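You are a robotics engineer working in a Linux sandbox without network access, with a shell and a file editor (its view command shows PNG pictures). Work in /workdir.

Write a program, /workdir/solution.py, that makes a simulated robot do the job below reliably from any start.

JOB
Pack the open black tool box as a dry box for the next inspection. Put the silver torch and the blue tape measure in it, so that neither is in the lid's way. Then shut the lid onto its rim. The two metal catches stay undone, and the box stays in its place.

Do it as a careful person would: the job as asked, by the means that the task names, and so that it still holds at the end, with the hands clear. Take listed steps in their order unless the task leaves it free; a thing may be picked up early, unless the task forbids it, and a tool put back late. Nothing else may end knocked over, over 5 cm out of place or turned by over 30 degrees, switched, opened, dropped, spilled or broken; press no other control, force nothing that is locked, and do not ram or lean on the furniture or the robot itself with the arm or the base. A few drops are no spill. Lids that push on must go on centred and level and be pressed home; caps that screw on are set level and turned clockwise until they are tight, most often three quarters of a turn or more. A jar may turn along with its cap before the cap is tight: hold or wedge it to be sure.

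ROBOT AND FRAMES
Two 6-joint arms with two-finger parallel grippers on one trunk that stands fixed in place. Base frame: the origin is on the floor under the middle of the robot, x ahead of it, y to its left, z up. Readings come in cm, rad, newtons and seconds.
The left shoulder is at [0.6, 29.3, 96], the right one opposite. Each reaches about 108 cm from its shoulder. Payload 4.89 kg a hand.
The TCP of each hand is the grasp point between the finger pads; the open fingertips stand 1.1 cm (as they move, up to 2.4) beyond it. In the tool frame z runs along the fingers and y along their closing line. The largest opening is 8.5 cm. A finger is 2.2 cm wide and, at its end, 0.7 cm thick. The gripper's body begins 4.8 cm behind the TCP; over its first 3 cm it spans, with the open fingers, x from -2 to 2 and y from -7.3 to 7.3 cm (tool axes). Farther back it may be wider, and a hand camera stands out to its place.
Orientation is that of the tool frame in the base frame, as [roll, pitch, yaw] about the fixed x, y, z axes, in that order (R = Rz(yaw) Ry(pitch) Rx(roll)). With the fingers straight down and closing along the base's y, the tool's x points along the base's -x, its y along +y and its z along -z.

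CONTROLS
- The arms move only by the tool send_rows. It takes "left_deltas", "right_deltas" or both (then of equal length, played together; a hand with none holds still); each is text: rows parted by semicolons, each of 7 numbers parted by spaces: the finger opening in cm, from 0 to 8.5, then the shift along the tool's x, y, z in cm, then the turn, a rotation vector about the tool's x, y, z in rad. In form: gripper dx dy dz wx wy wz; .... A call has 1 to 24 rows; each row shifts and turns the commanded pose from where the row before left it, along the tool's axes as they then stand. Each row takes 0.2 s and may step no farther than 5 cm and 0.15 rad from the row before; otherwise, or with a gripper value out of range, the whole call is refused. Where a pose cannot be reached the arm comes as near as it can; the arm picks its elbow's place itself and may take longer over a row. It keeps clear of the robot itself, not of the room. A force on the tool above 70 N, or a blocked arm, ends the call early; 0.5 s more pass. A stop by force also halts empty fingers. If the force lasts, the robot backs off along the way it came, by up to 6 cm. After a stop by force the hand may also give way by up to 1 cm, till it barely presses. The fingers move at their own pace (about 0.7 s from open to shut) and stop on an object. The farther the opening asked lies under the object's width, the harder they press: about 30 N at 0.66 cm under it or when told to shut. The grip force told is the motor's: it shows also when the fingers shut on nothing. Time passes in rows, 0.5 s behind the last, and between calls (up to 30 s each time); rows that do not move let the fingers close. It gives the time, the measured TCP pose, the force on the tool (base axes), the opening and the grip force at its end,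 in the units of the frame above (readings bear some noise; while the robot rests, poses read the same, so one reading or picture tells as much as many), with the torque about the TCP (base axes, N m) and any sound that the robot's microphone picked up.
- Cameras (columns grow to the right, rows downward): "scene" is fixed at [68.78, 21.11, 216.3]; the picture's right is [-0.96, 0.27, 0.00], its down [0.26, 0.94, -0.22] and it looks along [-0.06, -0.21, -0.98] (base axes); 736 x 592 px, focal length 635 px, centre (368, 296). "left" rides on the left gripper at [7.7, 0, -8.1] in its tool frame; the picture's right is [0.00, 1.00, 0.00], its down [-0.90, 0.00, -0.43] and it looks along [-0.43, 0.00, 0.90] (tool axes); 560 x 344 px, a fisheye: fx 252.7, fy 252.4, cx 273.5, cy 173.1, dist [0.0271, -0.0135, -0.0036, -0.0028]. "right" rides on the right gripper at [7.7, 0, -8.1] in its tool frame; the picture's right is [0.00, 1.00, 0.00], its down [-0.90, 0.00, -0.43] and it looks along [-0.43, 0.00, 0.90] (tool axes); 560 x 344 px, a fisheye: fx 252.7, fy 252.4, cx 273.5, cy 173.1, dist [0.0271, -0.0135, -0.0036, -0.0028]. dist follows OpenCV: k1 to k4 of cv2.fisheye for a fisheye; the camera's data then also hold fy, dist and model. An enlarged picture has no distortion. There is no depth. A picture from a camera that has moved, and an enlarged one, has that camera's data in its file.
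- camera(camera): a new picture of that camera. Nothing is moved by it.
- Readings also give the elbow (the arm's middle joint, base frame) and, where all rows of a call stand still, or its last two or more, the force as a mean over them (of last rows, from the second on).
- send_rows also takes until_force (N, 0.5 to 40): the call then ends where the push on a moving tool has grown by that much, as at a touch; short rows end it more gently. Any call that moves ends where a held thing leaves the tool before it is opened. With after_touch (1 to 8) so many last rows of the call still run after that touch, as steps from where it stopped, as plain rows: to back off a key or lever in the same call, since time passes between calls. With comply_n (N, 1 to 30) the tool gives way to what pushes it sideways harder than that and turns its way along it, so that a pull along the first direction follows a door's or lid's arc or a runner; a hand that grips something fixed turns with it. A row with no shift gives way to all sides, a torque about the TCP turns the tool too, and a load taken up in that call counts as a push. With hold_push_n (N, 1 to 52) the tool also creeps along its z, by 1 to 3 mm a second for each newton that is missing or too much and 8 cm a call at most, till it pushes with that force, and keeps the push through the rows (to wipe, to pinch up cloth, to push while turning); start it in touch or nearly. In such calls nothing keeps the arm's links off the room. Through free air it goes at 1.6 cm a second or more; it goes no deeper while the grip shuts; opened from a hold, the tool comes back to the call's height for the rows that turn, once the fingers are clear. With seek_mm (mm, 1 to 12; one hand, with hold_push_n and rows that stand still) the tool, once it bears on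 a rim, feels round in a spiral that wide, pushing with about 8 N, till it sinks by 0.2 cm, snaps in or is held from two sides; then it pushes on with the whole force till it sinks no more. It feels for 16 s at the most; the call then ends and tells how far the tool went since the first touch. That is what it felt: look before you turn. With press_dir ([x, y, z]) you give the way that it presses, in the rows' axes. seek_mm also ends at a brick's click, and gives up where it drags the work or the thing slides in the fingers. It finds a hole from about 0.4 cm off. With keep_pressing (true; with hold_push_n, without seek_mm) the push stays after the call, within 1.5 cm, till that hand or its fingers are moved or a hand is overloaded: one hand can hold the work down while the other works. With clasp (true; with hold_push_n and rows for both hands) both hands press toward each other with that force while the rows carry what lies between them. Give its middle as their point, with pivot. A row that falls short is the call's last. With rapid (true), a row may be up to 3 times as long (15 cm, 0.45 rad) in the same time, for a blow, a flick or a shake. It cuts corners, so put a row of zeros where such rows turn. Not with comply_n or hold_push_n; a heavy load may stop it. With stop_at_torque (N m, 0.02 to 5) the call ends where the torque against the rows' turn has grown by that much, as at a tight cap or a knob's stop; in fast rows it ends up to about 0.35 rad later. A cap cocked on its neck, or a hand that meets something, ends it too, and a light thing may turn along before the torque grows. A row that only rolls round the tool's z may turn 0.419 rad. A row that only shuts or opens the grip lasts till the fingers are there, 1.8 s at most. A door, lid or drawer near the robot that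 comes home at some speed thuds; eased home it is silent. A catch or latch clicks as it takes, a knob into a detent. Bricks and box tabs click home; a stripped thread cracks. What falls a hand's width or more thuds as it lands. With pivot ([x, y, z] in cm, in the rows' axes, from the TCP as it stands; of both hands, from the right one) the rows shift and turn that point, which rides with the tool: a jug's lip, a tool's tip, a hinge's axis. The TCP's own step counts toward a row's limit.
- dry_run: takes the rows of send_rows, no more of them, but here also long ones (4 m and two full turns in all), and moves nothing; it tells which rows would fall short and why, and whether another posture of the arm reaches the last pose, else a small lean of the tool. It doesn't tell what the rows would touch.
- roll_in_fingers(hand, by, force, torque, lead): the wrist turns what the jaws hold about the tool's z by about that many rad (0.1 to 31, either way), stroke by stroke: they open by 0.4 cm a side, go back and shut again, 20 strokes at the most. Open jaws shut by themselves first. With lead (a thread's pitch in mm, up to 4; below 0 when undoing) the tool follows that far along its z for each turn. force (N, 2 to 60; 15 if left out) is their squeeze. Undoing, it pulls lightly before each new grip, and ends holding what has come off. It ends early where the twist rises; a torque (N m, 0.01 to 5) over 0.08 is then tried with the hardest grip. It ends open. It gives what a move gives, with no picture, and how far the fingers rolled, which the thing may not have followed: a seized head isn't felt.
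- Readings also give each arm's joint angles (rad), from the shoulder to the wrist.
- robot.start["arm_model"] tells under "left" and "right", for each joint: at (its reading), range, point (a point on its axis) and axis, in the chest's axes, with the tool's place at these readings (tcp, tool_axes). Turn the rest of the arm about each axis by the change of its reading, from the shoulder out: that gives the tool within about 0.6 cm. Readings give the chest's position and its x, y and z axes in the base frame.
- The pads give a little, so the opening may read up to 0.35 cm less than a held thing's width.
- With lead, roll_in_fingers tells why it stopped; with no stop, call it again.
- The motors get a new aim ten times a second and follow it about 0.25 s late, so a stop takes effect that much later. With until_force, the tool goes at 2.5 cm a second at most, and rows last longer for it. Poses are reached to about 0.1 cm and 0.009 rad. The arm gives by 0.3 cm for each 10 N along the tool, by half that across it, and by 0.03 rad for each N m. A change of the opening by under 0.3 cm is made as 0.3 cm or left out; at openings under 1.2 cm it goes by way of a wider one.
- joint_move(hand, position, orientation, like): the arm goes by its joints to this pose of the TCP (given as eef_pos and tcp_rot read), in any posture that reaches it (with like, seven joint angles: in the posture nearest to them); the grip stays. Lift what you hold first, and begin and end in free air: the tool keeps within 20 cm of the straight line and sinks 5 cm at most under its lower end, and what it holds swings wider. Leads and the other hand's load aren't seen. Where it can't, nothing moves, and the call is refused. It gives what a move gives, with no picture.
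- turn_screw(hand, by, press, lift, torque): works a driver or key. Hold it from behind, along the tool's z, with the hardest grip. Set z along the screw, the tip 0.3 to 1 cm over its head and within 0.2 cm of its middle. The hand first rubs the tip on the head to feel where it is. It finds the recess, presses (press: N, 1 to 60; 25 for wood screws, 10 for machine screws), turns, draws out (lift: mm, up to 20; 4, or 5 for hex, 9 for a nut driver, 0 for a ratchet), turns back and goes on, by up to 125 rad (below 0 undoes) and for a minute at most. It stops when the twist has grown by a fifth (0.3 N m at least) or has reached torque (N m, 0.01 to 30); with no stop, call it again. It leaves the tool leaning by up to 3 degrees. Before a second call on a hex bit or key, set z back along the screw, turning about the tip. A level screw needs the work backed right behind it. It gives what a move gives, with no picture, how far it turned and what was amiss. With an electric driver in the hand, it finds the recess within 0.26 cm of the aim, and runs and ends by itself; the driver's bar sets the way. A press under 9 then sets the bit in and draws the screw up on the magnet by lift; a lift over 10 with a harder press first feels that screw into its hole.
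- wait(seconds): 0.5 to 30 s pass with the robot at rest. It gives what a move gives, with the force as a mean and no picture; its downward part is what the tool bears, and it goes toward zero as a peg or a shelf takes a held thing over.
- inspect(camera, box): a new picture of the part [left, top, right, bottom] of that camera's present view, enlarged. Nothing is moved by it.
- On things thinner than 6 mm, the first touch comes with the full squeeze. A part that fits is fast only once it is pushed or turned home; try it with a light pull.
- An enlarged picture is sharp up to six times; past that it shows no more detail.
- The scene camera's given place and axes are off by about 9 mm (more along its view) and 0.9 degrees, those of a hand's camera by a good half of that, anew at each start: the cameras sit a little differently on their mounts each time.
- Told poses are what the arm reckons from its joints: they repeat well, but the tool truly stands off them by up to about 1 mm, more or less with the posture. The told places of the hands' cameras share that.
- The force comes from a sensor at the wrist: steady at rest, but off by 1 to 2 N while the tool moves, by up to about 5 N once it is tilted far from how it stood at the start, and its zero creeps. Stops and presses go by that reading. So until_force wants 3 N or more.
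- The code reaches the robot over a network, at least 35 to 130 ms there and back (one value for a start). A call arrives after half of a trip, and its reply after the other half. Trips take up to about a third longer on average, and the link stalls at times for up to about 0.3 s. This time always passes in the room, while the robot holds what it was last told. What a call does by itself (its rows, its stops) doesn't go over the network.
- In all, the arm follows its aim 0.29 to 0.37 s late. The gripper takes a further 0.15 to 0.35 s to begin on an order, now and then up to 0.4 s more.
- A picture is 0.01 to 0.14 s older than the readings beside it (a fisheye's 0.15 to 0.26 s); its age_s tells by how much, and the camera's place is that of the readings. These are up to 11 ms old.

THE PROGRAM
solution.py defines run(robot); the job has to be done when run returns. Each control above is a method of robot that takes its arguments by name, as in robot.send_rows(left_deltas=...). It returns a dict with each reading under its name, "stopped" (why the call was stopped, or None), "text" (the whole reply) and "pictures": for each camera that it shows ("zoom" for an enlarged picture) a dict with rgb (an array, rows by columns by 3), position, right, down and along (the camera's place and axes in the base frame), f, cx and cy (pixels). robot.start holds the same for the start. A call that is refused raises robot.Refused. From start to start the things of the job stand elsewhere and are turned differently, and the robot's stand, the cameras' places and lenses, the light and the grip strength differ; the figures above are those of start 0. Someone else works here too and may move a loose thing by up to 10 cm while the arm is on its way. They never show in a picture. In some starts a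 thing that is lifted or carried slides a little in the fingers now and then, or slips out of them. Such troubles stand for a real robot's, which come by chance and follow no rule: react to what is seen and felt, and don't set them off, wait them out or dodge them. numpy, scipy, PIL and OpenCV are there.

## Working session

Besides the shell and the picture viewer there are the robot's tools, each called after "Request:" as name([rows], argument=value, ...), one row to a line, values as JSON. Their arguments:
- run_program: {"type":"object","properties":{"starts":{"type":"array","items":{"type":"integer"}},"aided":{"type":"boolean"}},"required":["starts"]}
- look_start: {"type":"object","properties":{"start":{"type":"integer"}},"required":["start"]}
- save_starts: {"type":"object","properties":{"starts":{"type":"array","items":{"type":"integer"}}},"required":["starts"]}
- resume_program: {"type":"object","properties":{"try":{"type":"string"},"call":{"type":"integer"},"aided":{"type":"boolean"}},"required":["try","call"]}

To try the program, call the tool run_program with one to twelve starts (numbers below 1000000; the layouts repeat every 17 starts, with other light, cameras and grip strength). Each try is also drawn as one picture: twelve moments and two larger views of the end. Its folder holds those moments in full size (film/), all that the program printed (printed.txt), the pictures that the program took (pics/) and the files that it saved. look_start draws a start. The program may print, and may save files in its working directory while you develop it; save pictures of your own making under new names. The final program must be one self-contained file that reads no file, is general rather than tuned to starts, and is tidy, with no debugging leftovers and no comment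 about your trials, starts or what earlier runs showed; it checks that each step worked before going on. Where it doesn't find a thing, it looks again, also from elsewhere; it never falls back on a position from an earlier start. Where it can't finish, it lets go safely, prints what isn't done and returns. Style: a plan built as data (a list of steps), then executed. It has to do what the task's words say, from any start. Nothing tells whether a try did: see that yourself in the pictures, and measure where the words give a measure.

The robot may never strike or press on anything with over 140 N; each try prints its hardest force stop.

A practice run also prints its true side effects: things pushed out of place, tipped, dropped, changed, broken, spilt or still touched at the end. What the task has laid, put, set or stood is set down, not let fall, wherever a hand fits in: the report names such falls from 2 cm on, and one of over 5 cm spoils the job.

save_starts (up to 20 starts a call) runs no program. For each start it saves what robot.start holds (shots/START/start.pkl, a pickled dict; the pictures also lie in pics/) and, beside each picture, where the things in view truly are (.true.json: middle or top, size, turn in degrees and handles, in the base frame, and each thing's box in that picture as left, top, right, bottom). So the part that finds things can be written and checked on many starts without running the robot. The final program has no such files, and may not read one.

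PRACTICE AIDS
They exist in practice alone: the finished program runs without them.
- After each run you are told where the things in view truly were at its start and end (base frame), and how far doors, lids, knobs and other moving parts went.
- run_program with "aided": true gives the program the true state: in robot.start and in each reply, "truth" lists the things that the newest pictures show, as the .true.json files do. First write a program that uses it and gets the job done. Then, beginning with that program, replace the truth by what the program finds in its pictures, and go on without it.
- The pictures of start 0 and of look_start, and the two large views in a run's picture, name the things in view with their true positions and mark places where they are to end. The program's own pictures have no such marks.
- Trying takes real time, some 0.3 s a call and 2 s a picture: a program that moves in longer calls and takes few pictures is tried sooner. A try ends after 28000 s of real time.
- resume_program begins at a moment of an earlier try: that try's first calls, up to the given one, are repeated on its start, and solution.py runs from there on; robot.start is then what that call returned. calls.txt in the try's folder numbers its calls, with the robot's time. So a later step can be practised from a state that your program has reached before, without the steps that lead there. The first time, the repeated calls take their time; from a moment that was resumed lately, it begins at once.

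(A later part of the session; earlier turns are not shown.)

Request:
run_program(starts=[36,37,39,40,42,45,46,47,48,49,52,58], aided=true)

```text
start 36: the program ran to its end; ended at 321 s after 141 calls; force stops 0; side effects: none; picture: runs/017_start36/film.png
truly, at the start (base frame, cm): torch middle [57.8, -48.5, 95.2], turned 63.0 degrees; tool box middle [69.9, 5.8, 99.1], turned -103.0 degrees; tape measure middle [56.8, 43.0, 96.3], turned 88.0 degrees; tool box lid middle [87.4, 1.7, 114.8], turned to 105.0 degrees (shut 0.0, open 105.0); right tool box catch middle [54.6, -2.2, 101.4], turned to 90.0 degrees (shut 0.0, open 90.0); left tool box catch middle [59.7, 19.6, 101.4], turned to 90.0 degrees (shut 0.0, open 90.0)
truly, at the end (base frame, cm): tool box middle [69.9, 5.8, 99.1], turned -103.0 degrees; tool box lid middle [70.0, 5.8, 109.8], turned to -0.0 degrees (shut 0.0, open 105.0)
truly, parts that move: tool box lid turns from 0 (shut) to 105 (open) degrees: 105 at the start, -0 to 105 on the way, -0 at the end; right tool box catch turns from 0 (shut) to 90 (open) degrees: 90 at the start, 90 to 90 on the way, 90 at the end; left tool box catch turns from 0 (shut) to 90 (open) degrees: 90 at the start, 90 to 90 on the way, 90 at the end; kitchen scale tare button slides from 0 (shut) to 2 (open) mm: -0 at the start, -0 to -0 on the way, -0 at the end; camera box dust flap turns from 0 (shut) to 140 (open) degrees: 88.8 at the start, 88.8 to 88.8 on the way, 88.8 at the end; camera box inner flap turns from 0 (shut) to 150 (open) degrees: 93 at the start, 93 to 93 on the way, 93 at the end; recorder power button slides from 0 (shut) to 2 (open) mm: -0 at the start, -0 to -0 on the way, -0 at the end; camera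 box end flap turns from 0 (shut) to 160 (open) degrees: 90 at the start, 90 to 90 on the way, 90 at the end
#70 follow stopped in row 3 ( F [-0.3, -0.1, 1.4] w 5.61 lid [105.0]
#71 move_thing False
cpu 29.7 #141 Done: take the hands clear.

start 37: the program ran to its end; ended at 277 s after 121 calls; force stops 0; side effects: none; picture: runs/017_start37/film.png
truly, at the start (base frame, cm): torch middle [60.5, -24.3, 95.2], turned 19.0 degrees; tool box middle [67.6, 2.0, 99.1], turned -90.0 degrees; tape measure middle [74.3, 31.0, 96.3], turned -65.0 degrees; tool box lid middle [85.6, 2.0, 114.8], turned to 105.0 degrees (shut 0.0, open 105.0); right tool box catch middle [54.5, -9.2, 101.4], turned to 90.0 degrees (shut 0.0, open 90.0); left tool box catch middle [54.5, 13.2, 101.4], turned to 90.0 degrees (shut 0.0, open 90.0)
truly, at the end (base frame, cm): tool box middle [67.6, 2.0, 99.1], turned -90.0 degrees; tool box lid middle [67.7, 2.0, 109.8], turned to -0.0 degrees (shut 0.0, open 105.0)
truly, parts that move: tool box lid turns from 0 (shut) to 105 (open) degrees: 105 at the start, -0 to 105 on the way, -0 at the end; right tool box catch turns from 0 (shut) to 90 (open) degrees: 90 at the start, 90 to 90 on the way, 90 at the end; left tool box catch turns from 0 (shut) to 90 (open) degrees: 90 at the start, 90 to 90 on the way, 90 at the end; kitchen scale tare button slides from 0 (shut) to 2 (open) mm: -0 at the start, -0 to -0 on the way, -0 at the end; long carton flap turns from 0 (shut) to 150 (open) degrees: 104.9 at the start, 104.9 to 104.9 on the way, 104.9 at the end; meter power button slides from 0 (shut) to 2 (open) mm: -0 at the start, -0 to -0 on the way, -0 at the end

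cpu 22.9 #121 Done: take the hands clear.

start 39: the program ran to its end; ended at 350 s after 143 calls; force stops 0; side effects: none; picture: runs/017_start39/film.png
truly, at the start (base frame, cm): torch middle [64.9, -26.5, 95.2], turned 17.0 degrees; tool box middle [70.0, -4.7, 99.1], turned 7.0 degrees; tape measure middle [74.7, 34.8, 96.3], turned -165.0 degrees; tool box lid middle [67.7, 13.1, 114.8], turned to 105.0 degrees (shut 0.0, open 105.0); left tool box catch middle [60.7, -19.1, 101.4], turned to 90.0 degrees (shut 0.0, open 90.0)
truly, at the end (base frame, cm): torch middle [75.6, -1.5, 95.6], turned -9.0 degrees; tool box middle [70.0, -4.7, 99.1], turned 7.0 degrees; tape measure middle [61.7, -5.5, 96.7], turned 172.0 degrees; tool box lid middle [70.0, -4.6, 109.8], turned to -0.0 degrees (shut 0.0, open 105.0)
truly, parts that move: tool box lid turns from 0 (shut) to 105 (open) degrees: 105 at the start, -0 to 105 on the way, -0 at the end; left tool box catch turns from 0 (shut) to 90 (open) degrees: 90 at the start, 90 to 90 on the way, 90 at the end; right tool box catch turns from 0 (shut) to 90 (open) degrees: 90 at the start, 90 to 90 on the way, 90 at the end; camera light button slides from 0 (shut) to 2 (open) mm: -0 at the start, -0 to -0 on the way, -0 at the end; long carton flap turns from 0 (shut) to 150 (open) degrees: 104.9 at the start, 104.9 to 104.9 on the way, 104.9 at the end; meter power button slides from 0 (shut) to 2 (open) mm: -0 at the start, -0 to -0 on the way, -0 at the end; kitchen scale tare button slides from 0 (shut) to 2 (open) mm: -0 at the start, -0 to -0 on the way, -0 at the end

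cpu 35.2 #143 Done: take the hands clear.

start 40: the program ran to its end; ended at 308 s after 126 calls; force stops 0; side effects: none; picture: runs/017_start40/film.png
truly, at the start (base frame, cm): torch middle [72.9, -45.1, 95.2], turned 146.0 degrees; tool box middle [73.4, -1.1, 99.1], turned -73.0 degrees; tape measure middle [81.5, 28.2, 96.3], turned 5.0 degrees; tool box lid middle [90.5, 4.1, 114.8], turned to 105.0 degrees (shut 0.0, open 105.0); left tool box catch middle [57.5, 5.7, 101.4], turned to 90.0 degrees (shut 0.0, open 90.0)
truly, at the end (base frame, cm): tool box middle [73.3, -1.1, 99.1], turned -73.0 degrees; tool box lid middle [73.4, -1.1, 109.8], turned to -0.0 degrees (shut 0.0, open 105.0)
truly, parts that move: tool box lid turns from 0 (shut) to 105 (open) degrees: 105 at the start, -0 to 105 on the way, -0 at the end; left tool box catch turns from 0 (shut) to 90 (open) degrees: 90 at the start, 90 to 90 on the way, 90 at the end; right tool box catch turns from 0 (shut) to 90 (open) degrees: 90 at the start, 90 to 90 on the way, 90 at the end; kitchen scale tare button slides from 0 (shut) to 2 (open) mm: -0 at the start, -0 to -0 on the way, -0 at the end; recorder power button slides from 0 (shut) to 2 (open) mm: -0 at the start, -0 to -0 on the way, -0 at the end; record button slides from 0 (shut) to 2 (open) mm: -0 at the start, -0 to -0 on the way, -0 at the end; camera box dust flap turns from 0 (shut) to 140 (open) degrees: 88.8 at the start, 88.8 to 88.8 on the way, 88.8 at the end; long carton flap turns from 0 (shut) to 150 (open) degrees: 104.9 at the start, 104.9 to 104.9 on the way, 104.9 at the end

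cpu 23.3 #126 Done: take the hands clear.

start 42: the program ran to its end; ended at 317 s after 132 calls; force stops 0; side effects: none; picture: runs/017_start42/film.png
truly, at the start (base frame, cm): torch middle [62.5, -55.8, 95.2], turned -34.0 degrees; tool box middle [68.6, -0.8, 99.1], turned -40.0 degrees; tape measure middle [57.4, 32.1, 96.3], turned -133.0 degrees; tool box lid middle [80.2, 12.9, 114.8], turned to 105.0 degrees (shut 0.0, open 105.0); left tool box catch middle [51.5, -3.5, 101.4], turned to 90.0 degrees (shut 0.0, open 90.0)
truly, at the end (base frame, cm): torch middle [73.6, -4.3, 95.6], turned -11.0 degrees; tool box middle [68.6, -0.8, 99.1], turned -40.0 degrees; tape measure middle [58.8, 5.9, 96.7], turned -176.0 degrees; tool box lid middle [68.6, -0.7, 109.8], turned to -0.0 degrees (shut 0.0, open 105.0)
truly, parts that move: tool box lid turns from 0 (shut) to 105 (open) degrees: 105 at the start, -0 to 105 on the way, -0 at the end; left tool box catch turns from 0 (shut) to 90 (open) degrees: 90 at the start, 90 to 90 on the way, 90 at the end; right tool box catch turns from 0 (shut) to 90 (open) degrees: 90 at the start, 90 to 90 on the way, 90 at the end; kitchen scale tare button slides from 0 (shut) to 2 (open) mm: -0 at the start, -0 to -0 on the way, -0 at the end; recorder power button slides from 0 (shut) to 2 (open) mm: -0 at the start, -0 to -0 on the way, -0 at the end; camera box dust flap turns from 0 (shut) to 140 (open) degrees: 88.8 at the start, 88.8 to 88.8 on the way, 88.8 at the end; camera box inner flap turns from 0 (shut) to 150 (open) degrees: 93 at the start, 93 to 93 on the way, 93 at the end; record button slides from 0 (shut) to 2 (open) mm: -0 at the start, -0 to -0 on the way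, -0 at the end

cpu 24.2 #132 Done: take the hands clear.

start 45: the program ran to its end; ended at 381 s after 174 calls; force stops 0; side effects: none; picture: runs/017_start45/film.png
truly, at the start (base frame, cm): torch middle [63.5, -40.5, 95.2], turned 78.0 degrees; tool box middle [62.9, -3.0, 99.1], turned -121.0 degrees; tape measure middle [64.9, 24.9, 96.3], turned -94.0 degrees; tool box lid middle [78.3, -12.2, 114.8], turned to 105.0 degrees (shut 0.0, open 105.0); right tool box catch middle [45.9, -6.0, 101.4], turned to 90.0 degrees (shut 0.0, open 90.0); left tool box catch middle [57.3, 13.3, 101.4], turned to 90.0 degrees (shut 0.0, open 90.0)
truly, at the end (base frame, cm): tool box middle [62.9, -3.0, 99.1], turned -121.0 degrees; tool box lid middle [62.9, -3.1, 109.8], turned to -0.0 degrees (shut 0.0, open 105.0)
truly, parts that move: tool box lid turns from 0 (shut) to 105 (open) degrees: 105 at the start, -0 to 105 on the way, -0 at the end; right tool box catch turns from 0 (shut) to 90 (open) degrees: 90 at the start, 90 to 90 on the way, 90 at the end; left tool box catch turns from 0 (shut) to 90 (open) degrees: 90 at the start, 90 to 90 on the way, 90 at the end; kitchen scale tare button slides from 0 (shut) to 2 (open) mm: -0 at the start, -0 to -0 on the way, -0 at the end; camera box inner flap turns from 0 (shut) to 150 (open) degrees: 93 at the start, 93 to 93 on the way, 93 at the end; camera box dust flap turns from 0 (shut) to 140 (open) degrees: 88.8 at the start, 88.8 to 88.8 on the way, 88.8 at the end; recorder power button slides from 0 (shut) to 2 (open) mm: -0 at the start, -0 to -0 on the way, -0 at the end; long carton flap turns from 0 (shut) to 150 (open) degrees: 104.9 at the start, 104.9 to 104.9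 on the way, 104.9 at the end
#53 [stopped] stopped in row 8 (left hand): the held thing left the tool; the commanded pose is now the 
#53 The tape measure has slipped out of the fingers.
#54 move_thing False
#100 [stopped] stopped in row 14 (right hand): the held thing left the tool; the commanded pose is now th
#100 The torch has slipped out of the fingers.
#101 move_thing False
cpu 30.3 #174 Done: take the hands clear.

start 46: the program ran to its end; ended at 355 s after 165 calls; force stops 0; side effects: none; picture: runs/017_start46/film.png
truly, at the start (base frame, cm): torch middle [64.3, -44.8, 95.2], turned 1.0 degrees; tool box middle [59.7, 7.3, 99.1], turned -86.0 degrees; tape measure middle [63.0, 37.2, 96.3], turned 118.0 degrees; tool box lid middle [77.6, 8.4, 114.8], turned to 105.0 degrees (shut 0.0, open 105.0); right tool box catch middle [47.4, -4.8, 101.4], turned to 90.0 degrees (shut 0.0, open 90.0); left tool box catch middle [45.9, 17.6, 101.4], turned to 90.0 degrees (shut 0.0, open 90.0)
truly, at the end (base frame, cm): tool box middle [59.7, 7.3, 99.1], turned -86.0 degrees; tool box lid middle [59.8, 7.3, 109.8], turned to -0.0 degrees (shut 0.0, open 105.0)
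truly, parts that move: tool box lid turns from 0 (shut) to 105 (open) degrees: 105 at the start, -0 to 105 on the way, -0 at the end; right tool box catch turns from 0 (shut) to 90 (open) degrees: 90 at the start, 90 to 90 on the way, 90 at the end; left tool box catch turns from 0 (shut) to 90 (open) degrees: 90 at the start, 90 to 90 on the way, 90 at the end; kitchen scale tare button slides from 0 (shut) to 2 (open) mm: -0 at the start, -0 to -0 on the way, -0 at the end; camera box dust flap turns from 0 (shut) to 140 (open) degrees: 88.8 at the start, 88.8 to 88.8 on the way, 88.8 at the end; camera box inner flap turns from 0 (shut) to 150 (open) degrees: 93 at the start, 93 to 93 on the way, 93 at the end; camera box end flap turns from 0 (shut) to 160 (open) degrees: 90 at the start, 90 to 90 on the way, 90 at the end; recorder power button slides from 0 (shut) to 2 (open) mm: -0 at the start, -0 to -0 on the way, -0 at the end
#49 [stopped] stopped in row 5 (right hand): the held thing left the tool; the commanded pose is now the
#49 The torch has slipped out of the fingers.
#50 move_thing False
#71 [stopped] stopped in row 8 (right hand): the held thing left the tool; the commanded pose is now the
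#71 glide stopped in row 8 (right hand): the held thing left the tool; the commanded pose is now the measured one
#71 The torch has slipped out of the fingers.
#72 move_thing False
cpu 30.3 #165 Done: take the hands clear.

start 47: the program ran to its end; ended at 295 s after 124 calls; force stops 0; side effects: none; picture: runs/017_start47/film.png
truly, at the start (base frame, cm): torch middle [63.7, -46.5, 95.2], turned 7.0 degrees; tool box middle [69.7, -1.3, 99.1], turned -96.0 degrees; tape measure middle [65.9, 26.7, 96.3], turned -69.0 degrees; tool box lid middle [87.6, -3.2, 114.8], turned to 105.0 degrees (shut 0.0, open 105.0); right tool box catch middle [55.5, -11.0, 101.4], turned to 90.0 degrees (shut 0.0, open 90.0)
truly, at the end (base frame, cm): tool box middle [69.7, -1.3, 99.1], turned -96.0 degrees; tool box lid middle [69.8, -1.3, 109.8], turned to -0.0 degrees (shut 0.0, open 105.0)
truly, parts that move: tool box lid turns from 0 (shut) to 105 (open) degrees: 105 at the start, -0 to 105 on the way, -0 at the end; right tool box catch turns from 0 (shut) to 90 (open) degrees: 90 at the start, 90 to 90 on the way, 90 at the end; left tool box catch turns from 0 (shut) to 90 (open) degrees: 90 at the start, 90 to 90 on the way, 90 at the end; kitchen scale tare button slides from 0 (shut) to 2 (open) mm: -0 at the start, -0 to -0 on the way, -0 at the end; recorder power button slides from 0 (shut) to 2 (open) mm: -0 at the start, -0 to -0 on the way, -0 at the end; record button slides from 0 (shut) to 2 (open) mm: -0 at the start, -0 to -0 on the way, -0 at the end; camera box inner flap turns from 0 (shut) to 150 (open) degrees: 93 at the start, 93 to 93 on the way, 93 at the end; camera box dust flap turns from 0 (shut) to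 140 (open) degrees: 88.8 at the start, 88.8 to 88.8 on the way, 88.8 at the end

cpu 26.5 #124 Done: take the hands clear.

start 48: the program ran to its end; ended at 282 s after 121 calls; force stops 0; side effects: none; picture: runs/017_start48/film.png
truly, at the start (base frame, cm): torch middle [59.3, -40.4, 95.2], turned 178.0 degrees; tool box middle [70.3, 1.2, 99.1], turned -75.0 degrees; tape measure middle [53.6, 36.0, 96.3], turned -59.0 degrees; tool box lid middle [87.7, 5.8, 114.8], turned to 105.0 degrees (shut 0.0, open 105.0)
truly, at the end (base frame, cm): tool box middle [70.3, 1.2, 99.1], turned -75.0 degrees; tool box lid middle [70.4, 1.2, 109.8], turned to -0.0 degrees (shut 0.0, open 105.0)
truly, parts that move: tool box lid turns from 0 (shut) to 105 (open) degrees: 105 at the start, -0 to 105 on the way, -0 at the end; left tool box catch turns from 0 (shut) to 90 (open) degrees: 90 at the start, 90 to 90 on the way, 90 at the end; right tool box catch turns from 0 (shut) to 90 (open) degrees: 90 at the start, 90 to 90 on the way, 90 at the end; kitchen scale tare button slides from 0 (shut) to 2 (open) mm: -0 at the start, -0 to -0 on the way, -0 at the end; recorder power button slides from 0 (shut) to 2 (open) mm: -0 at the start, -0 to -0 on the way, -0 at the end; camera box inner flap turns from 0 (shut) to 150 (open) degrees: 93 at the start, 93 to 93 on the way, 93 at the end; record button slides from 0 (shut) to 2 (open) mm: -0 at the start, -0 to -0 on the way, -0 at the end; camera box dust flap turns from 0 (shut) to 140 (open) degrees: 88.8 at the start, 88.8 to 88.8 on the way, 88.8 at the end

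cpu 23.2 #121 Done: take the hands clear.

start 49: the program ran to its end; ended at 307 s after 138 calls; force stops 0; side effects: none; picture: runs/017_start49/film.png
truly, at the start (base frame, cm): torch middle [72.1, -25.3, 95.2], turned -171.0 degrees; tool box middle [75.3, 1.9, 99.1], turned -94.0 degrees; tape measure middle [59.2, 41.4, 96.3], turned 50.0 degrees; tool box lid middle [93.2, 0.8, 114.8], turned to 105.0 degrees (shut 0.0, open 105.0); right tool box catch middle [61.6, -8.5, 101.4], turned to 90.0 degrees (shut 0.0, open 90.0)
truly, at the end (base frame, cm): tool box middle [75.3, 1.9, 99.1], turned -94.0 degrees; tool box lid middle [75.4, 1.9, 109.8], turned to -0.0 degrees (shut 0.0, open 105.0)
truly, parts that move: tool box lid turns from 0 (shut) to 105 (open) degrees: 105 at the start, -0 to 105 on the way, -0 at the end; right tool box catch turns from 0 (shut) to 90 (open) degrees: 90 at the start, 90 to 90 on the way, 90 at the end; left tool box catch turns from 0 (shut) to 90 (open) degrees: 90 at the start, 90 to 90 on the way, 90 at the end; kitchen scale tare button slides from 0 (shut) to 2 (open) mm: -0 at the start, -0 to -0 on the way, -0 at the end; long carton flap turns from 0 (shut) to 150 (open) degrees: 104.9 at the start, 104.9 to 104.9 on the way, 104.9 at the end; stick tip section slides from 0 (shut) to 218 (open) mm: 0 at the start, 0 to 0 on the way, 0 at the end
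#68 [stopped] stopped in row 6 (right hand): the held thing left the tool; the commanded pose is now the
#68 The torch has slipped out of the fingers.
#69 move_thing False
cpu 26.4 #138 Done: take the hands clear.

start 52: the program ran to its end; ended at 289 s after 125 calls; force stops 0; side effects: none; picture: runs/017_start52/film.png
truly, at the start (base frame, cm): torch middle [64.4, -51.8, 95.2], turned 121.0 degrees; tool box middle [67.5, -8.1, 99.1], turned -14.0 degrees; tape measure middle [72.2, 28.1, 96.3], turned 34.0 degrees; tool box lid middle [71.8, 9.4, 114.8], turned to 105.0 degrees (shut 0.0, open 105.0); left tool box catch middle [53.5, -18.2, 101.4], turned to 90.0 degrees (shut 0.0, open 90.0)
truly, at the end (base frame, cm): tool box middle [67.5, -8.1, 99.1], turned -14.0 degrees; tape measure middle [56.5, -2.8, 96.7], turned -89.0 degrees; tool box lid middle [67.5, -8.0, 109.8], turned to -0.0 degrees (shut 0.0, open 105.0)
truly, parts that move: tool box lid turns from 0 (shut) to 105 (open) degrees: 105 at the start, -0 to 105 on the way, -0 at the end; left tool box catch turns from 0 (shut) to 90 (open) degrees: 90 at the start, 90 to 90 on the way, 90 at the end; right tool box catch turns from 0 (shut) to 90 (open) degrees: 90 at the start, 90 to 90 on the way, 90 at the end; kitchen scale tare button slides from 0 (shut) to 2 (open) mm: -0 at the start, -0 to -0 on the way, -0 at the end; camera box dust flap turns from 0 (shut) to 140 (open) degrees: 88.8 at the start, 88.8 to 88.8 on the way, 88.8 at the end; camera box inner flap turns from 0 (shut) to 150 (open) degrees: 93 at the start, 93 to 93 on the way, 93 at the end; camera box end flap turns from 0 (shut) to 160 (open) degrees: 90 at the start, 90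 to 90 on the way, 90 at the end; recorder power button slides from 0 (shut) to 2 (open) mm: -0 at the start, -0 to -0 on the way, -0 at the end
#114 measure_lid 10 shift [-0.36 -0.79] support 0.52
cpu 27.2 #125 Done: take the hands clear.

start 58: the program ran to its end; ended at 284 s after 120 calls; force stops 0; side effects: none; picture: runs/017_start58/film.png
truly, at the start (base frame, cm): torch middle [62.7, -29.6, 95.2], turned 161.0 degrees; tool box middle [75.0, 10.3, 99.1], turned 96.0 degrees; tape measure middle [76.8, 43.7, 96.3], turned 13.0 degrees; tool box lid middle [57.1, 8.3, 114.8], turned to 105.0 degrees (shut 0.0, open 105.0)
truly, at the end (base frame, cm): tool box middle [74.8, 10.4, 99.1], turned 96.0 degrees; tool box lid middle [74.7, 10.4, 109.8], turned to -0.0 degrees (shut 0.0, open 105.0)
truly, parts that move: tool box lid turns from 0 (shut) to 105 (open) degrees: 105 at the start, -0 to 105 on the way, -0 at the end; right tool box catch turns from 0 (shut) to 90 (open) degrees: 90 at the start, 90 to 90 on the way, 90 at the end; left tool box catch turns from 0 (shut) to 90 (open) degrees: 90 at the start, 90 to 90 on the way, 90 at the end; kitchen scale tare button slides from 0 (shut) to 2 (open) mm: -0 at the start, -0 to -0 on the way, -0 at the end; long carton flap turns from 0 (shut) to 150 (open) degrees: 104.9 at the start, 104.9 to 104.9 on the way, 104.9 at the end; meter power button slides from 0 (shut) to 2 (open) mm: -0 at the start, -0 to -0 on the way, -0 at the end; practice wall hatch turns from 0 (shut) to 130 (open) degrees: 0 at the start, 0 to 0 on the way, 0 at the end; camera light button slides from 0 (shut) to 2 (open) mm: -0 at the start, -0 to -0 on the way, -0 at the end

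cpu 28.9 #120 Done: take the hands clear.
```

```bash
cd /workdir; ls; wc -l src/* solution.py; cat dev/build.sh; cat dev/hook.py
```

```text
dev
pics
runs
shots
solution.py
src
start0
view
    25 src/00_head.py
    91 src/10_geometry.py
   153 src/20_shapes.py
   108 src/30_arm.py
   156 src/40_room.py
   168 src/50_grasp.py
   114 src/55_lid.py
   120 src/60_view.py
   112 src/65_findbox.py
    92 src/67_findthings.py
    64 src/68_clutter.py
   105 src/70_body.py
    52 src/75_eyes.py
   325 src/80_job.py
  1745 solution.py
  3430 total
#!/bin/bash
cd /workdir; cat src/[0-9]*.py > dev/lib.py; cp dev/lib.py solution.py; for f in "$@"; do cat $f >> solution.py; done


# ---- dev hook
import pickle as _pickle, time as _time, traceback as _tb
class _Spy:
    def __init__(s, robot):
        s._r = robot; s.start = robot.start; s.Refused = robot.Refused; s.log = []
    def __getattr__(s, name):
        f = getattr(s._r, name)
        def call(**kw):
            r = f(**kw); s.log.append((name, kw, r))
            if r.get('stopped') and 'as much as was asked' not in r['stopped']: _say('[stopped]', r['stopped'][:90])
            for l in r.get('text', '').split('\n'):
                if 'heard' in l or 'out of reach' in l: _say('[!]', l[:170])
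            return r
        return call
_spy = None; _lines = []
def _say(*a): _lines.append(' '.join(str(x) for x in ('#%d' % len(_spy.log),) + a))
def _wrap(owner, name, tell):
    f = owner[name] if isinstance(owner, dict) else getattr(owner, name)
    def g(*a, **k):
        r = f(*a, **k)
        try: t = tell(r, *a, **k)
        except Exception as e: t = 'tell failed %r' % e
        if t: _say(name, t)
        return r
    if isinstance(owner, dict): owner[name] = g
    else: setattr(owner, name, g)
def _lidnow(b): return [t.get('now') for t in b.reading.get('truth', []) if t['name'] == 'tool box lid']
def _sg(r, name): return '%s %s yaw %.0f form %d score %.2f' % (name[:4], r.place.round(1), np.degrees(yaw_of(r.pose)), [f is r.form for f in FORMS[name]].index(True), r.score)
_wrap(globals(), 'find_again', lambda r, room, v, name, e: 'spot %s off %.1f %.0f' % (_sg(r, name), np.linalg.norm(r.place - e.place), np.degrees((yaw_of(r.pose) - yaw_of(e.pose) + np.pi) % (2 * np.pi) - np.pi)))
_wrap(Job, 'locate', lambda r, s, name, v: 'spot ' + _sg(s.room.things[name], name))
_wrap(Job, 'measure_box', lambda r, s: '%s %.1f %.2f' % (s.room.box[:3, 3].round(2), np.degrees(yaw_of(s.room.box)), outline_support(s.survey, s.room.box, LID_OPEN)))
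_wrap(Body, 'grip', lambda r, s, side, o: 'width %.2f' % s.width(side) if o == 0 else None)
_wrap(Job, 'move_thing', lambda r, *a: None if r else 'False')
_wrap(Job, 'set_down', lambda r, s, d: '%s off %s' % (r, (s.body.pose(d.side) - d.way[0])[:3, 3].round(2)))
_wrap(globals(), 'plan_packing', lambda r, room, arms, w: '%s NONE' % w if r is None else '%s %s hold %d cost %.2f+%.2f to %s' % (r.name[:4], r.pick.side, [h is r.pick.hold for h in room.things[r.name].form.holds].index(True), r.pick.cost, r.drop.cost, r.drop.rest[:3, 3].round(1)))
_wrap(globals(), 'plan_lid', lambda r, *a: 'NONE' if r is None else '%s %s' % (r[0], r[1][1].kind))
_wrap(globals(), 'measure_lid', lambda r, v, box: '%.0f shift %s support %.2f' % (np.degrees(r[0]), (r[1] - box)[:2, 3].round(2), r[2]))
_wrap(Body, 'glide', lambda r, *a, **k: r)
_inlid = [False]
_wrap(Body, 'follow', lambda r, s, side, *a, **k: ('%s F %s w %.2f lid %s' % (r and r[:18], s.reading[side + '_ft_force'], s.width(side), _lidnow(s))) if _inlid[0] or (r and k.get('until_force') == TOUCH) else None)
_lead = Job.lead_lid
def _lead2(s, *a):
    _inlid[0] = True; _lead(s, *a); _inlid[0] = False
Job.lead_lid = _lead2
PLAN[0] = (PLAN[0][0], Job.measure_box)
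_run = run
def run(robot):
    global _spy
    np.set_printoptions(precision=2, suppress=True, linewidth=160)
    _spy = _Spy(robot); t = _time.process_time(); _lines.clear()
    globals()['print'] = lambda *a: _say(*a)
    try: _run(_spy)
    except Exception: _say(_tb.format_exc())
    del globals()['print']
    open('trace.txt', 'w').write('\n'.join(_lines) + '\n')
    print('\n'.join(l for l in _lines if any(k in l for k in ('[', 'glide', 'Stopped', 'slipped', 'moved', 'Traceback', 'False', 'NONE')) and not any(k in l for k in ('spot', 'measure_box', 'set_down True', 'follow None', 'measure_lid 0')) and ('plan_packing' not in l or 'NONE' in l))[-900:])
    print('cpu %.1f' % (_time.process_time() - t), _lines[-1])
    _pickle.dump((robot.start, _spy.log), open('log.pkl', 'wb'))
```

```bash
cd /workdir; cat src/00_head.py src/10_geometry.py src/20_shapes.py
```

```text
"""Pack the torch and the tape measure into the tool box and ease its lid shut.

Lengths are in cm and angles in rad. A pose is a 4x4 matrix in the robot's base frame.
"""

import copy
import itertools
from dataclasses import dataclass, replace

import cv2
import numpy as np
from scipy import ndimage
from scipy.sparse import csr_matrix
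from scipy.sparse.csgraph import dijkstra
from scipy.spatial.distance import cdist
from scipy.spatial.transform import Rotation

SIDES = ("left", "right")
FULL_OPENING = 8.5


class Trouble(Exception):
    """A step cannot be finished."""


# ---------------------------------------------------------------- geometry

UP = np.array([0.0, 0.0, 1.0])


def unit(v):
    v = np.asarray(v, float)
    return v / (np.linalg.norm(v, axis=-1, keepdims=True) + 1e-12)


def dot(a, b):
    return np.sum(a * b, axis=-1)


def ramp(value, zero, one):
    return np.clip((value - zero) / (one - zero), 0, 1)


def either_way(*degrees):
    """Zero and these angles to both sides, in rad."""
    return np.radians([0, *degrees, *np.negative(degrees)])


def turn(axis, angle):
    """Rotation matrices about an axis (or axes) by an angle (or angles)."""
    return Rotation.from_rotvec(unit(axis) * np.asarray(angle, float)[..., None]).as_matrix()


def frame(origin=(0, 0, 0), axes=np.eye(3)):
    """4x4 poses from origins and 3x3 axes; both may be stacks."""
    origin, axes = np.asarray(origin, float), np.asarray(axes, float)
    pose = np.zeros(np.broadcast_shapes(origin.shape[:-1], axes.shape[:-2]) + (4, 4))
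    pose[..., :3, :3], pose[..., :3, 3], pose[..., 3, 3] = axes, origin, 1.0
    return pose


def standing(x, y, z, yaw):
    """The pose of something that stands level."""
    return frame(np.stack(np.broadcast_arrays(x, y, z), -1), turn(UP, yaw))


def yaw_of(pose):
    return np.arctan2(pose[1, 0], pose[0, 0])


def axes_from(z, x):
    """Right-handed axes with the given z, and with x as near as can be to the given x."""
    z = unit(z)
    x = unit(x - z * dot(x, z)[..., None])
    return np.stack([x, np.cross(z, x), np.broadcast_to(z, x.shape)], -1)


def placed(pose, points):
    """Points of a frame (or of each frame of a stack) in the frame's parent."""
    return np.asarray(points, float) @ np.swapaxes(pose[..., :3, :3], -1, -2) + pose[..., None, :3, 3]


def carried(pose, balls):
    """The same for balls, given as x, y, z and radius."""
    centres = placed(pose, balls[..., :3])
    return np.concatenate([centres, np.broadcast_to(balls[..., 3:], centres.shape[:-1] + (1,))], -1)


def local(pose, points):
    return (points - pose[:3, 3]) @ pose[:3, :3]


def shifted(pose, by):
    return frame(pose[..., :3, 3] + by, pose[..., :3, :3])


def between(a, b, step=1.0, angle=0.05):
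    """Evenly spaced poses on the straight way from a to b, both included."""
    spin = Rotation.from_matrix(a[:3, :3].T @ b[:3, :3]).as_rotvec()
    way = b[:3, 3] - a[:3, 3]
    count = int(np.ceil(max(np.linalg.norm(way) / step, np.linalg.norm(spin) / angle, 1)))
    part = np.linspace(0, 1, count + 1)[:, None]
    return frame(a[:3, 3] + part * way, a[:3, :3] @ Rotation.from_rotvec(part * spin).as_matrix())


def grid(*axes):
    """All combinations of the values given, one to a row."""
    return np.stack(np.meshgrid(*axes, indexing="ij"), -1).reshape(-1, len(axes)).astype(float)


def block_distance(points, low, high):
    """Signed distance from points to an axis-parallel block."""
    out = np.maximum(np.subtract(low, points), np.subtract(points, high))
    return np.linalg.norm(np.maximum(out, 0), axis=-1) + np.minimum(out.max(-1), 0)


# ---------------------------------------------------------------- shapes of the things

# Box frame: origin under its middle, x along the hinge, y towards the hinge, z up.
# Lid frame: origin on the hinge, axes as those of the box while the lid is shut.
BOX_X, BOX_Y, BOX_Z = 19.92, 10.35, 12.05
WALL = 0.4
HINGE = np.array([0.0, 10.6, 12.4])
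LID_OPEN = np.radians(105)
LID_FRONT, LID_DEPTH = -20.97, 5.37
TAB_FRONT, TAB_UNDER, TAB_TOP = -22.25, 0.25, 0.95
BAR = np.array([0.0, -10.6, 8.65])
BAR_WIDTH = 1.25
CATCH_X = 11.2


def lid_pose(box, angle):
    return box @ frame(HINGE, turn([-1, 0, 0], angle))


def body_distance(points):
    """Distance from points of the box frame to its walls and catches."""
    outer = block_distance(points, [-BOX_X, -BOX_Y, 0], [BOX_X, BOX_Y, BOX_Z])
    inner = block_distance(points, [WALL - BOX_X, WALL - BOX_Y, -99], [BOX_X - WALL, BOX_Y - WALL, 99])
    folded = np.concatenate([np.abs(points[..., :1]), points[..., 1:]], -1)
    catch = block_distance(folded, [CATCH_X - 2.3, -15.5, 6.8], [CATCH_X + 2.3, -BOX_Y, 10.0])
    return np.minimum(np.maximum(outer, -inner), catch)


def lid_distance(points):
    """Distance from points of the lid frame to the lid with its tabs and handle."""
    outer = block_distance(points, [-BOX_X, LID_FRONT, 0], [BOX_X, -0.2, LID_DEPTH])
    inner = block_distance(points, [WALL - BOX_X, LID_FRONT + WALL, -99], [BOX_X - WALL, -0.6, LID_DEPTH - WALL])
    tabs = block_distance(points, [-13.6, TAB_FRONT, 0], [13.6, LID_FRONT, 1.2])
    handle = block_distance(points, [-7.5, BAR[1] - 0.7, LID_DEPTH], [7.5, BAR[1] + 0.7, BAR[2] + 0.7])
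    return np.minimum(np.maximum(outer, -inner), np.minimum(tabs, handle))


def rounded_slab(half_x, half_y, radius, z, middle_y=0.0):
    """Corners of a level rectangle with rounded corners."""
    angle = np.linspace(0, np.pi / 2, 5)
    quarter = np.column_stack([half_x + radius * (np.cos(angle) - 1), half_y + radius * (np.sin(angle) - 1), 0 * angle])
    return np.vstack([quarter * [sx, sy, 0] for sx in (-1, 1) for sy in (-1, 1)]) + [0, middle_y, z]


def box_parts(box, angle, margin=0.0):
    """The box and its lid as two convex parts."""
    def slabs(layers, middle_y):
        return np.vstack([rounded_slab(BOX_X + margin - inset, BOX_Y + margin - inset, 1.25, z, middle_y) for inset, z in layers])

    body = slabs([(0.19, 0), (0, BOX_Z + margin)], 0)
    lid = slabs([(0, 0.08 - margin), (0, LID_DEPTH + margin - 0.27), (0.3, LID_DEPTH + margin)], LID_FRONT + BOX_Y)
    return [placed(box, body), placed(lid_pose(box, angle), lid)]


def box_fittings(box, angle):
    """Roomy convex parts round the catches, the carry handle and the lid's tabs."""
    catches = [placed(box, grid([x - 3, x + 3], [-16.0, -BOX_Y], [6.3, 10.6])) for x in (-CATCH_X, CATCH_X)]
    on_lid = [grid([-8.3, 8.3], [-11.8, -9.4], [LID_DEPTH, 9.7])]
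    on_lid += [grid([x - half, x + half], [TAB_FRONT - 0.3, LID_FRONT], [0, 1.4]) for x, half in ((0, 3.7), (-CATCH_X, 2.6), (CATCH_X, 2.6))]
    return catches + [placed(lid_pose(box, angle), part) for part in on_lid]


@dataclass
class Hold:
    """A place at which a thing can be gripped."""

    frame: np.ndarray      # in the thing's frame: its origin goes between the pads, which close along its y
    width: float           # across the jaws
    pitches: tuple         # leans of the hand about y, either way, in degrees
    rolls: tuple = ()      # the same about x
    dislike: float = 0.0
    round: bool = False    # the thing keeps its pose when it is gripped with a roll

    def opening(self, spare):
        return min(self.width + spare, FULL_OPENING)


@dataclass
class Form:
    """One way in which a thing rests. Its frame lies under its middle, with z up."""

    balls: np.ndarray      # x, y, z and radius of the balls that fill it
    parts: list            # convex parts as (corners, whether the part has the thing's colour)
    colour: str
    sure: float            # the score from which a match in the pictures is this thing
    holds: list


def ring(centre, radius, first, second):
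    angle = np.linspace(0, 2 * np.pi, 16, endpoint=False)[:, None]
    return centre + radius * (np.cos(angle) * first + np.sin(angle) * second)


def torch_form():
    """The torch, lying with its head at +x. Its flanks and ends mirror the bench, so only its core looks silver."""
    def axis(x):
        return np.array([x, 0, 1.93 + 0.055 * x])

    def radius(x):
        return np.interp(x, [2.6, 4.6], [1.5, 2.2])

    def core(*stations):
        return np.vstack([ring(axis(x) + 0.15 * radius(x) * UP, 0.7 * radius(x), [0, 1, 0], UP) for x in stations])

    balls = np.array([[*axis(x), radius(x) + 0.15] for x in (-7, -5, -3, -1, 1, 3, 5, 6.8)])
    holds = [Hold(frame(axis(x)), 3.0, (15, 30, 45, 55), (10, 20, 30), dislike, True) for x, dislike in ((-2, 0), (-4, 0.5))]
    parts = [(core(-8.2, 2.6), True), (core(2.6, 4.6, 8.2), True), (core(-8.3), False), (core(8.3), False)]
    return Form(balls, parts, "silver", 0.6, holds)


def tape_forms():
    """The tape measure standing on its sole, and lying on either cheek."""
    hub, x, y = np.array([-0.25, 0, 3.35]), np.array([1.0, 0, 0]), np.array([0, 1.0, 0])
    case = np.vstack([ring(hub + side * y, 3.3, x, UP) for side in (-1.5, 1.5)] + [grid([0, 3.55], [-1.5, 1.5], [0, 2.5])])
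    parts = [(case, False), (ring(hub + 3.45 * unit(0.85 * x + UP), 0.9, y, unit(x - 0.85 * UP)), True)]
    parts += [(np.vstack([ring(hub + side * k * y, 2.7, x, UP) for k in (1.55, 1.9)]), True) for side in (-1, 1)]
    balls = np.column_stack([grid([-1.7, 1.7], [0], [2.0, 4.8]), np.full(4, 2.15)])
    by_cheeks = Hold(frame(hub + 0.25 * UP), 3.4, (15, 30, 45, 60), (8, 16))
    by_ends = Hold(standing(0, 0, 3.9, np.pi / 2), 7.2, (15, 30, 45), dislike=0.5)
    forms = [Form(balls, parts, "blue", 0.35, [by_cheeks, by_ends])]
    for side in (-1, 1):
        lying = frame([0, side * hub[2], 1.7], turn(x, side * np.pi / 2))
        holds = [Hold(standing(0, 0, 1.7, yaw), width, (15, 30, 45), dislike=0.3 * yaw) for yaw, width in ((0, 6.7), (np.pi / 2, 7.2))]
        forms.append(Form(carried(lying, balls), [(placed(lying, corners), blue) for corners, blue in parts], "blue", 0.35, holds))
    return forms


FORMS = {"torch": [torch_form()], "tape measure": tape_forms()}


@dataclass
class Sighting:
    form: Form
    pose: np.ndarray
    score: float = 0.0

    def balls(self):
        return carried(self.pose, self.form.balls)

    @property
    def place(self):
        return self.pose[:3, 3]

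    @property
    def sure(self):
        return self.score >= self.form.sure

    def bears_out(self, other):
        """Whether this is a fair match at about the same pose as another sighting."""
        return (self.score > 0.6 * self.form.sure and self.form is other.form and np.linalg.norm(self.place - other.place) < 1.5
                and np.cos(yaw_of(self.pose) - yaw_of(other.pose)) > np.cos(0.22))
```

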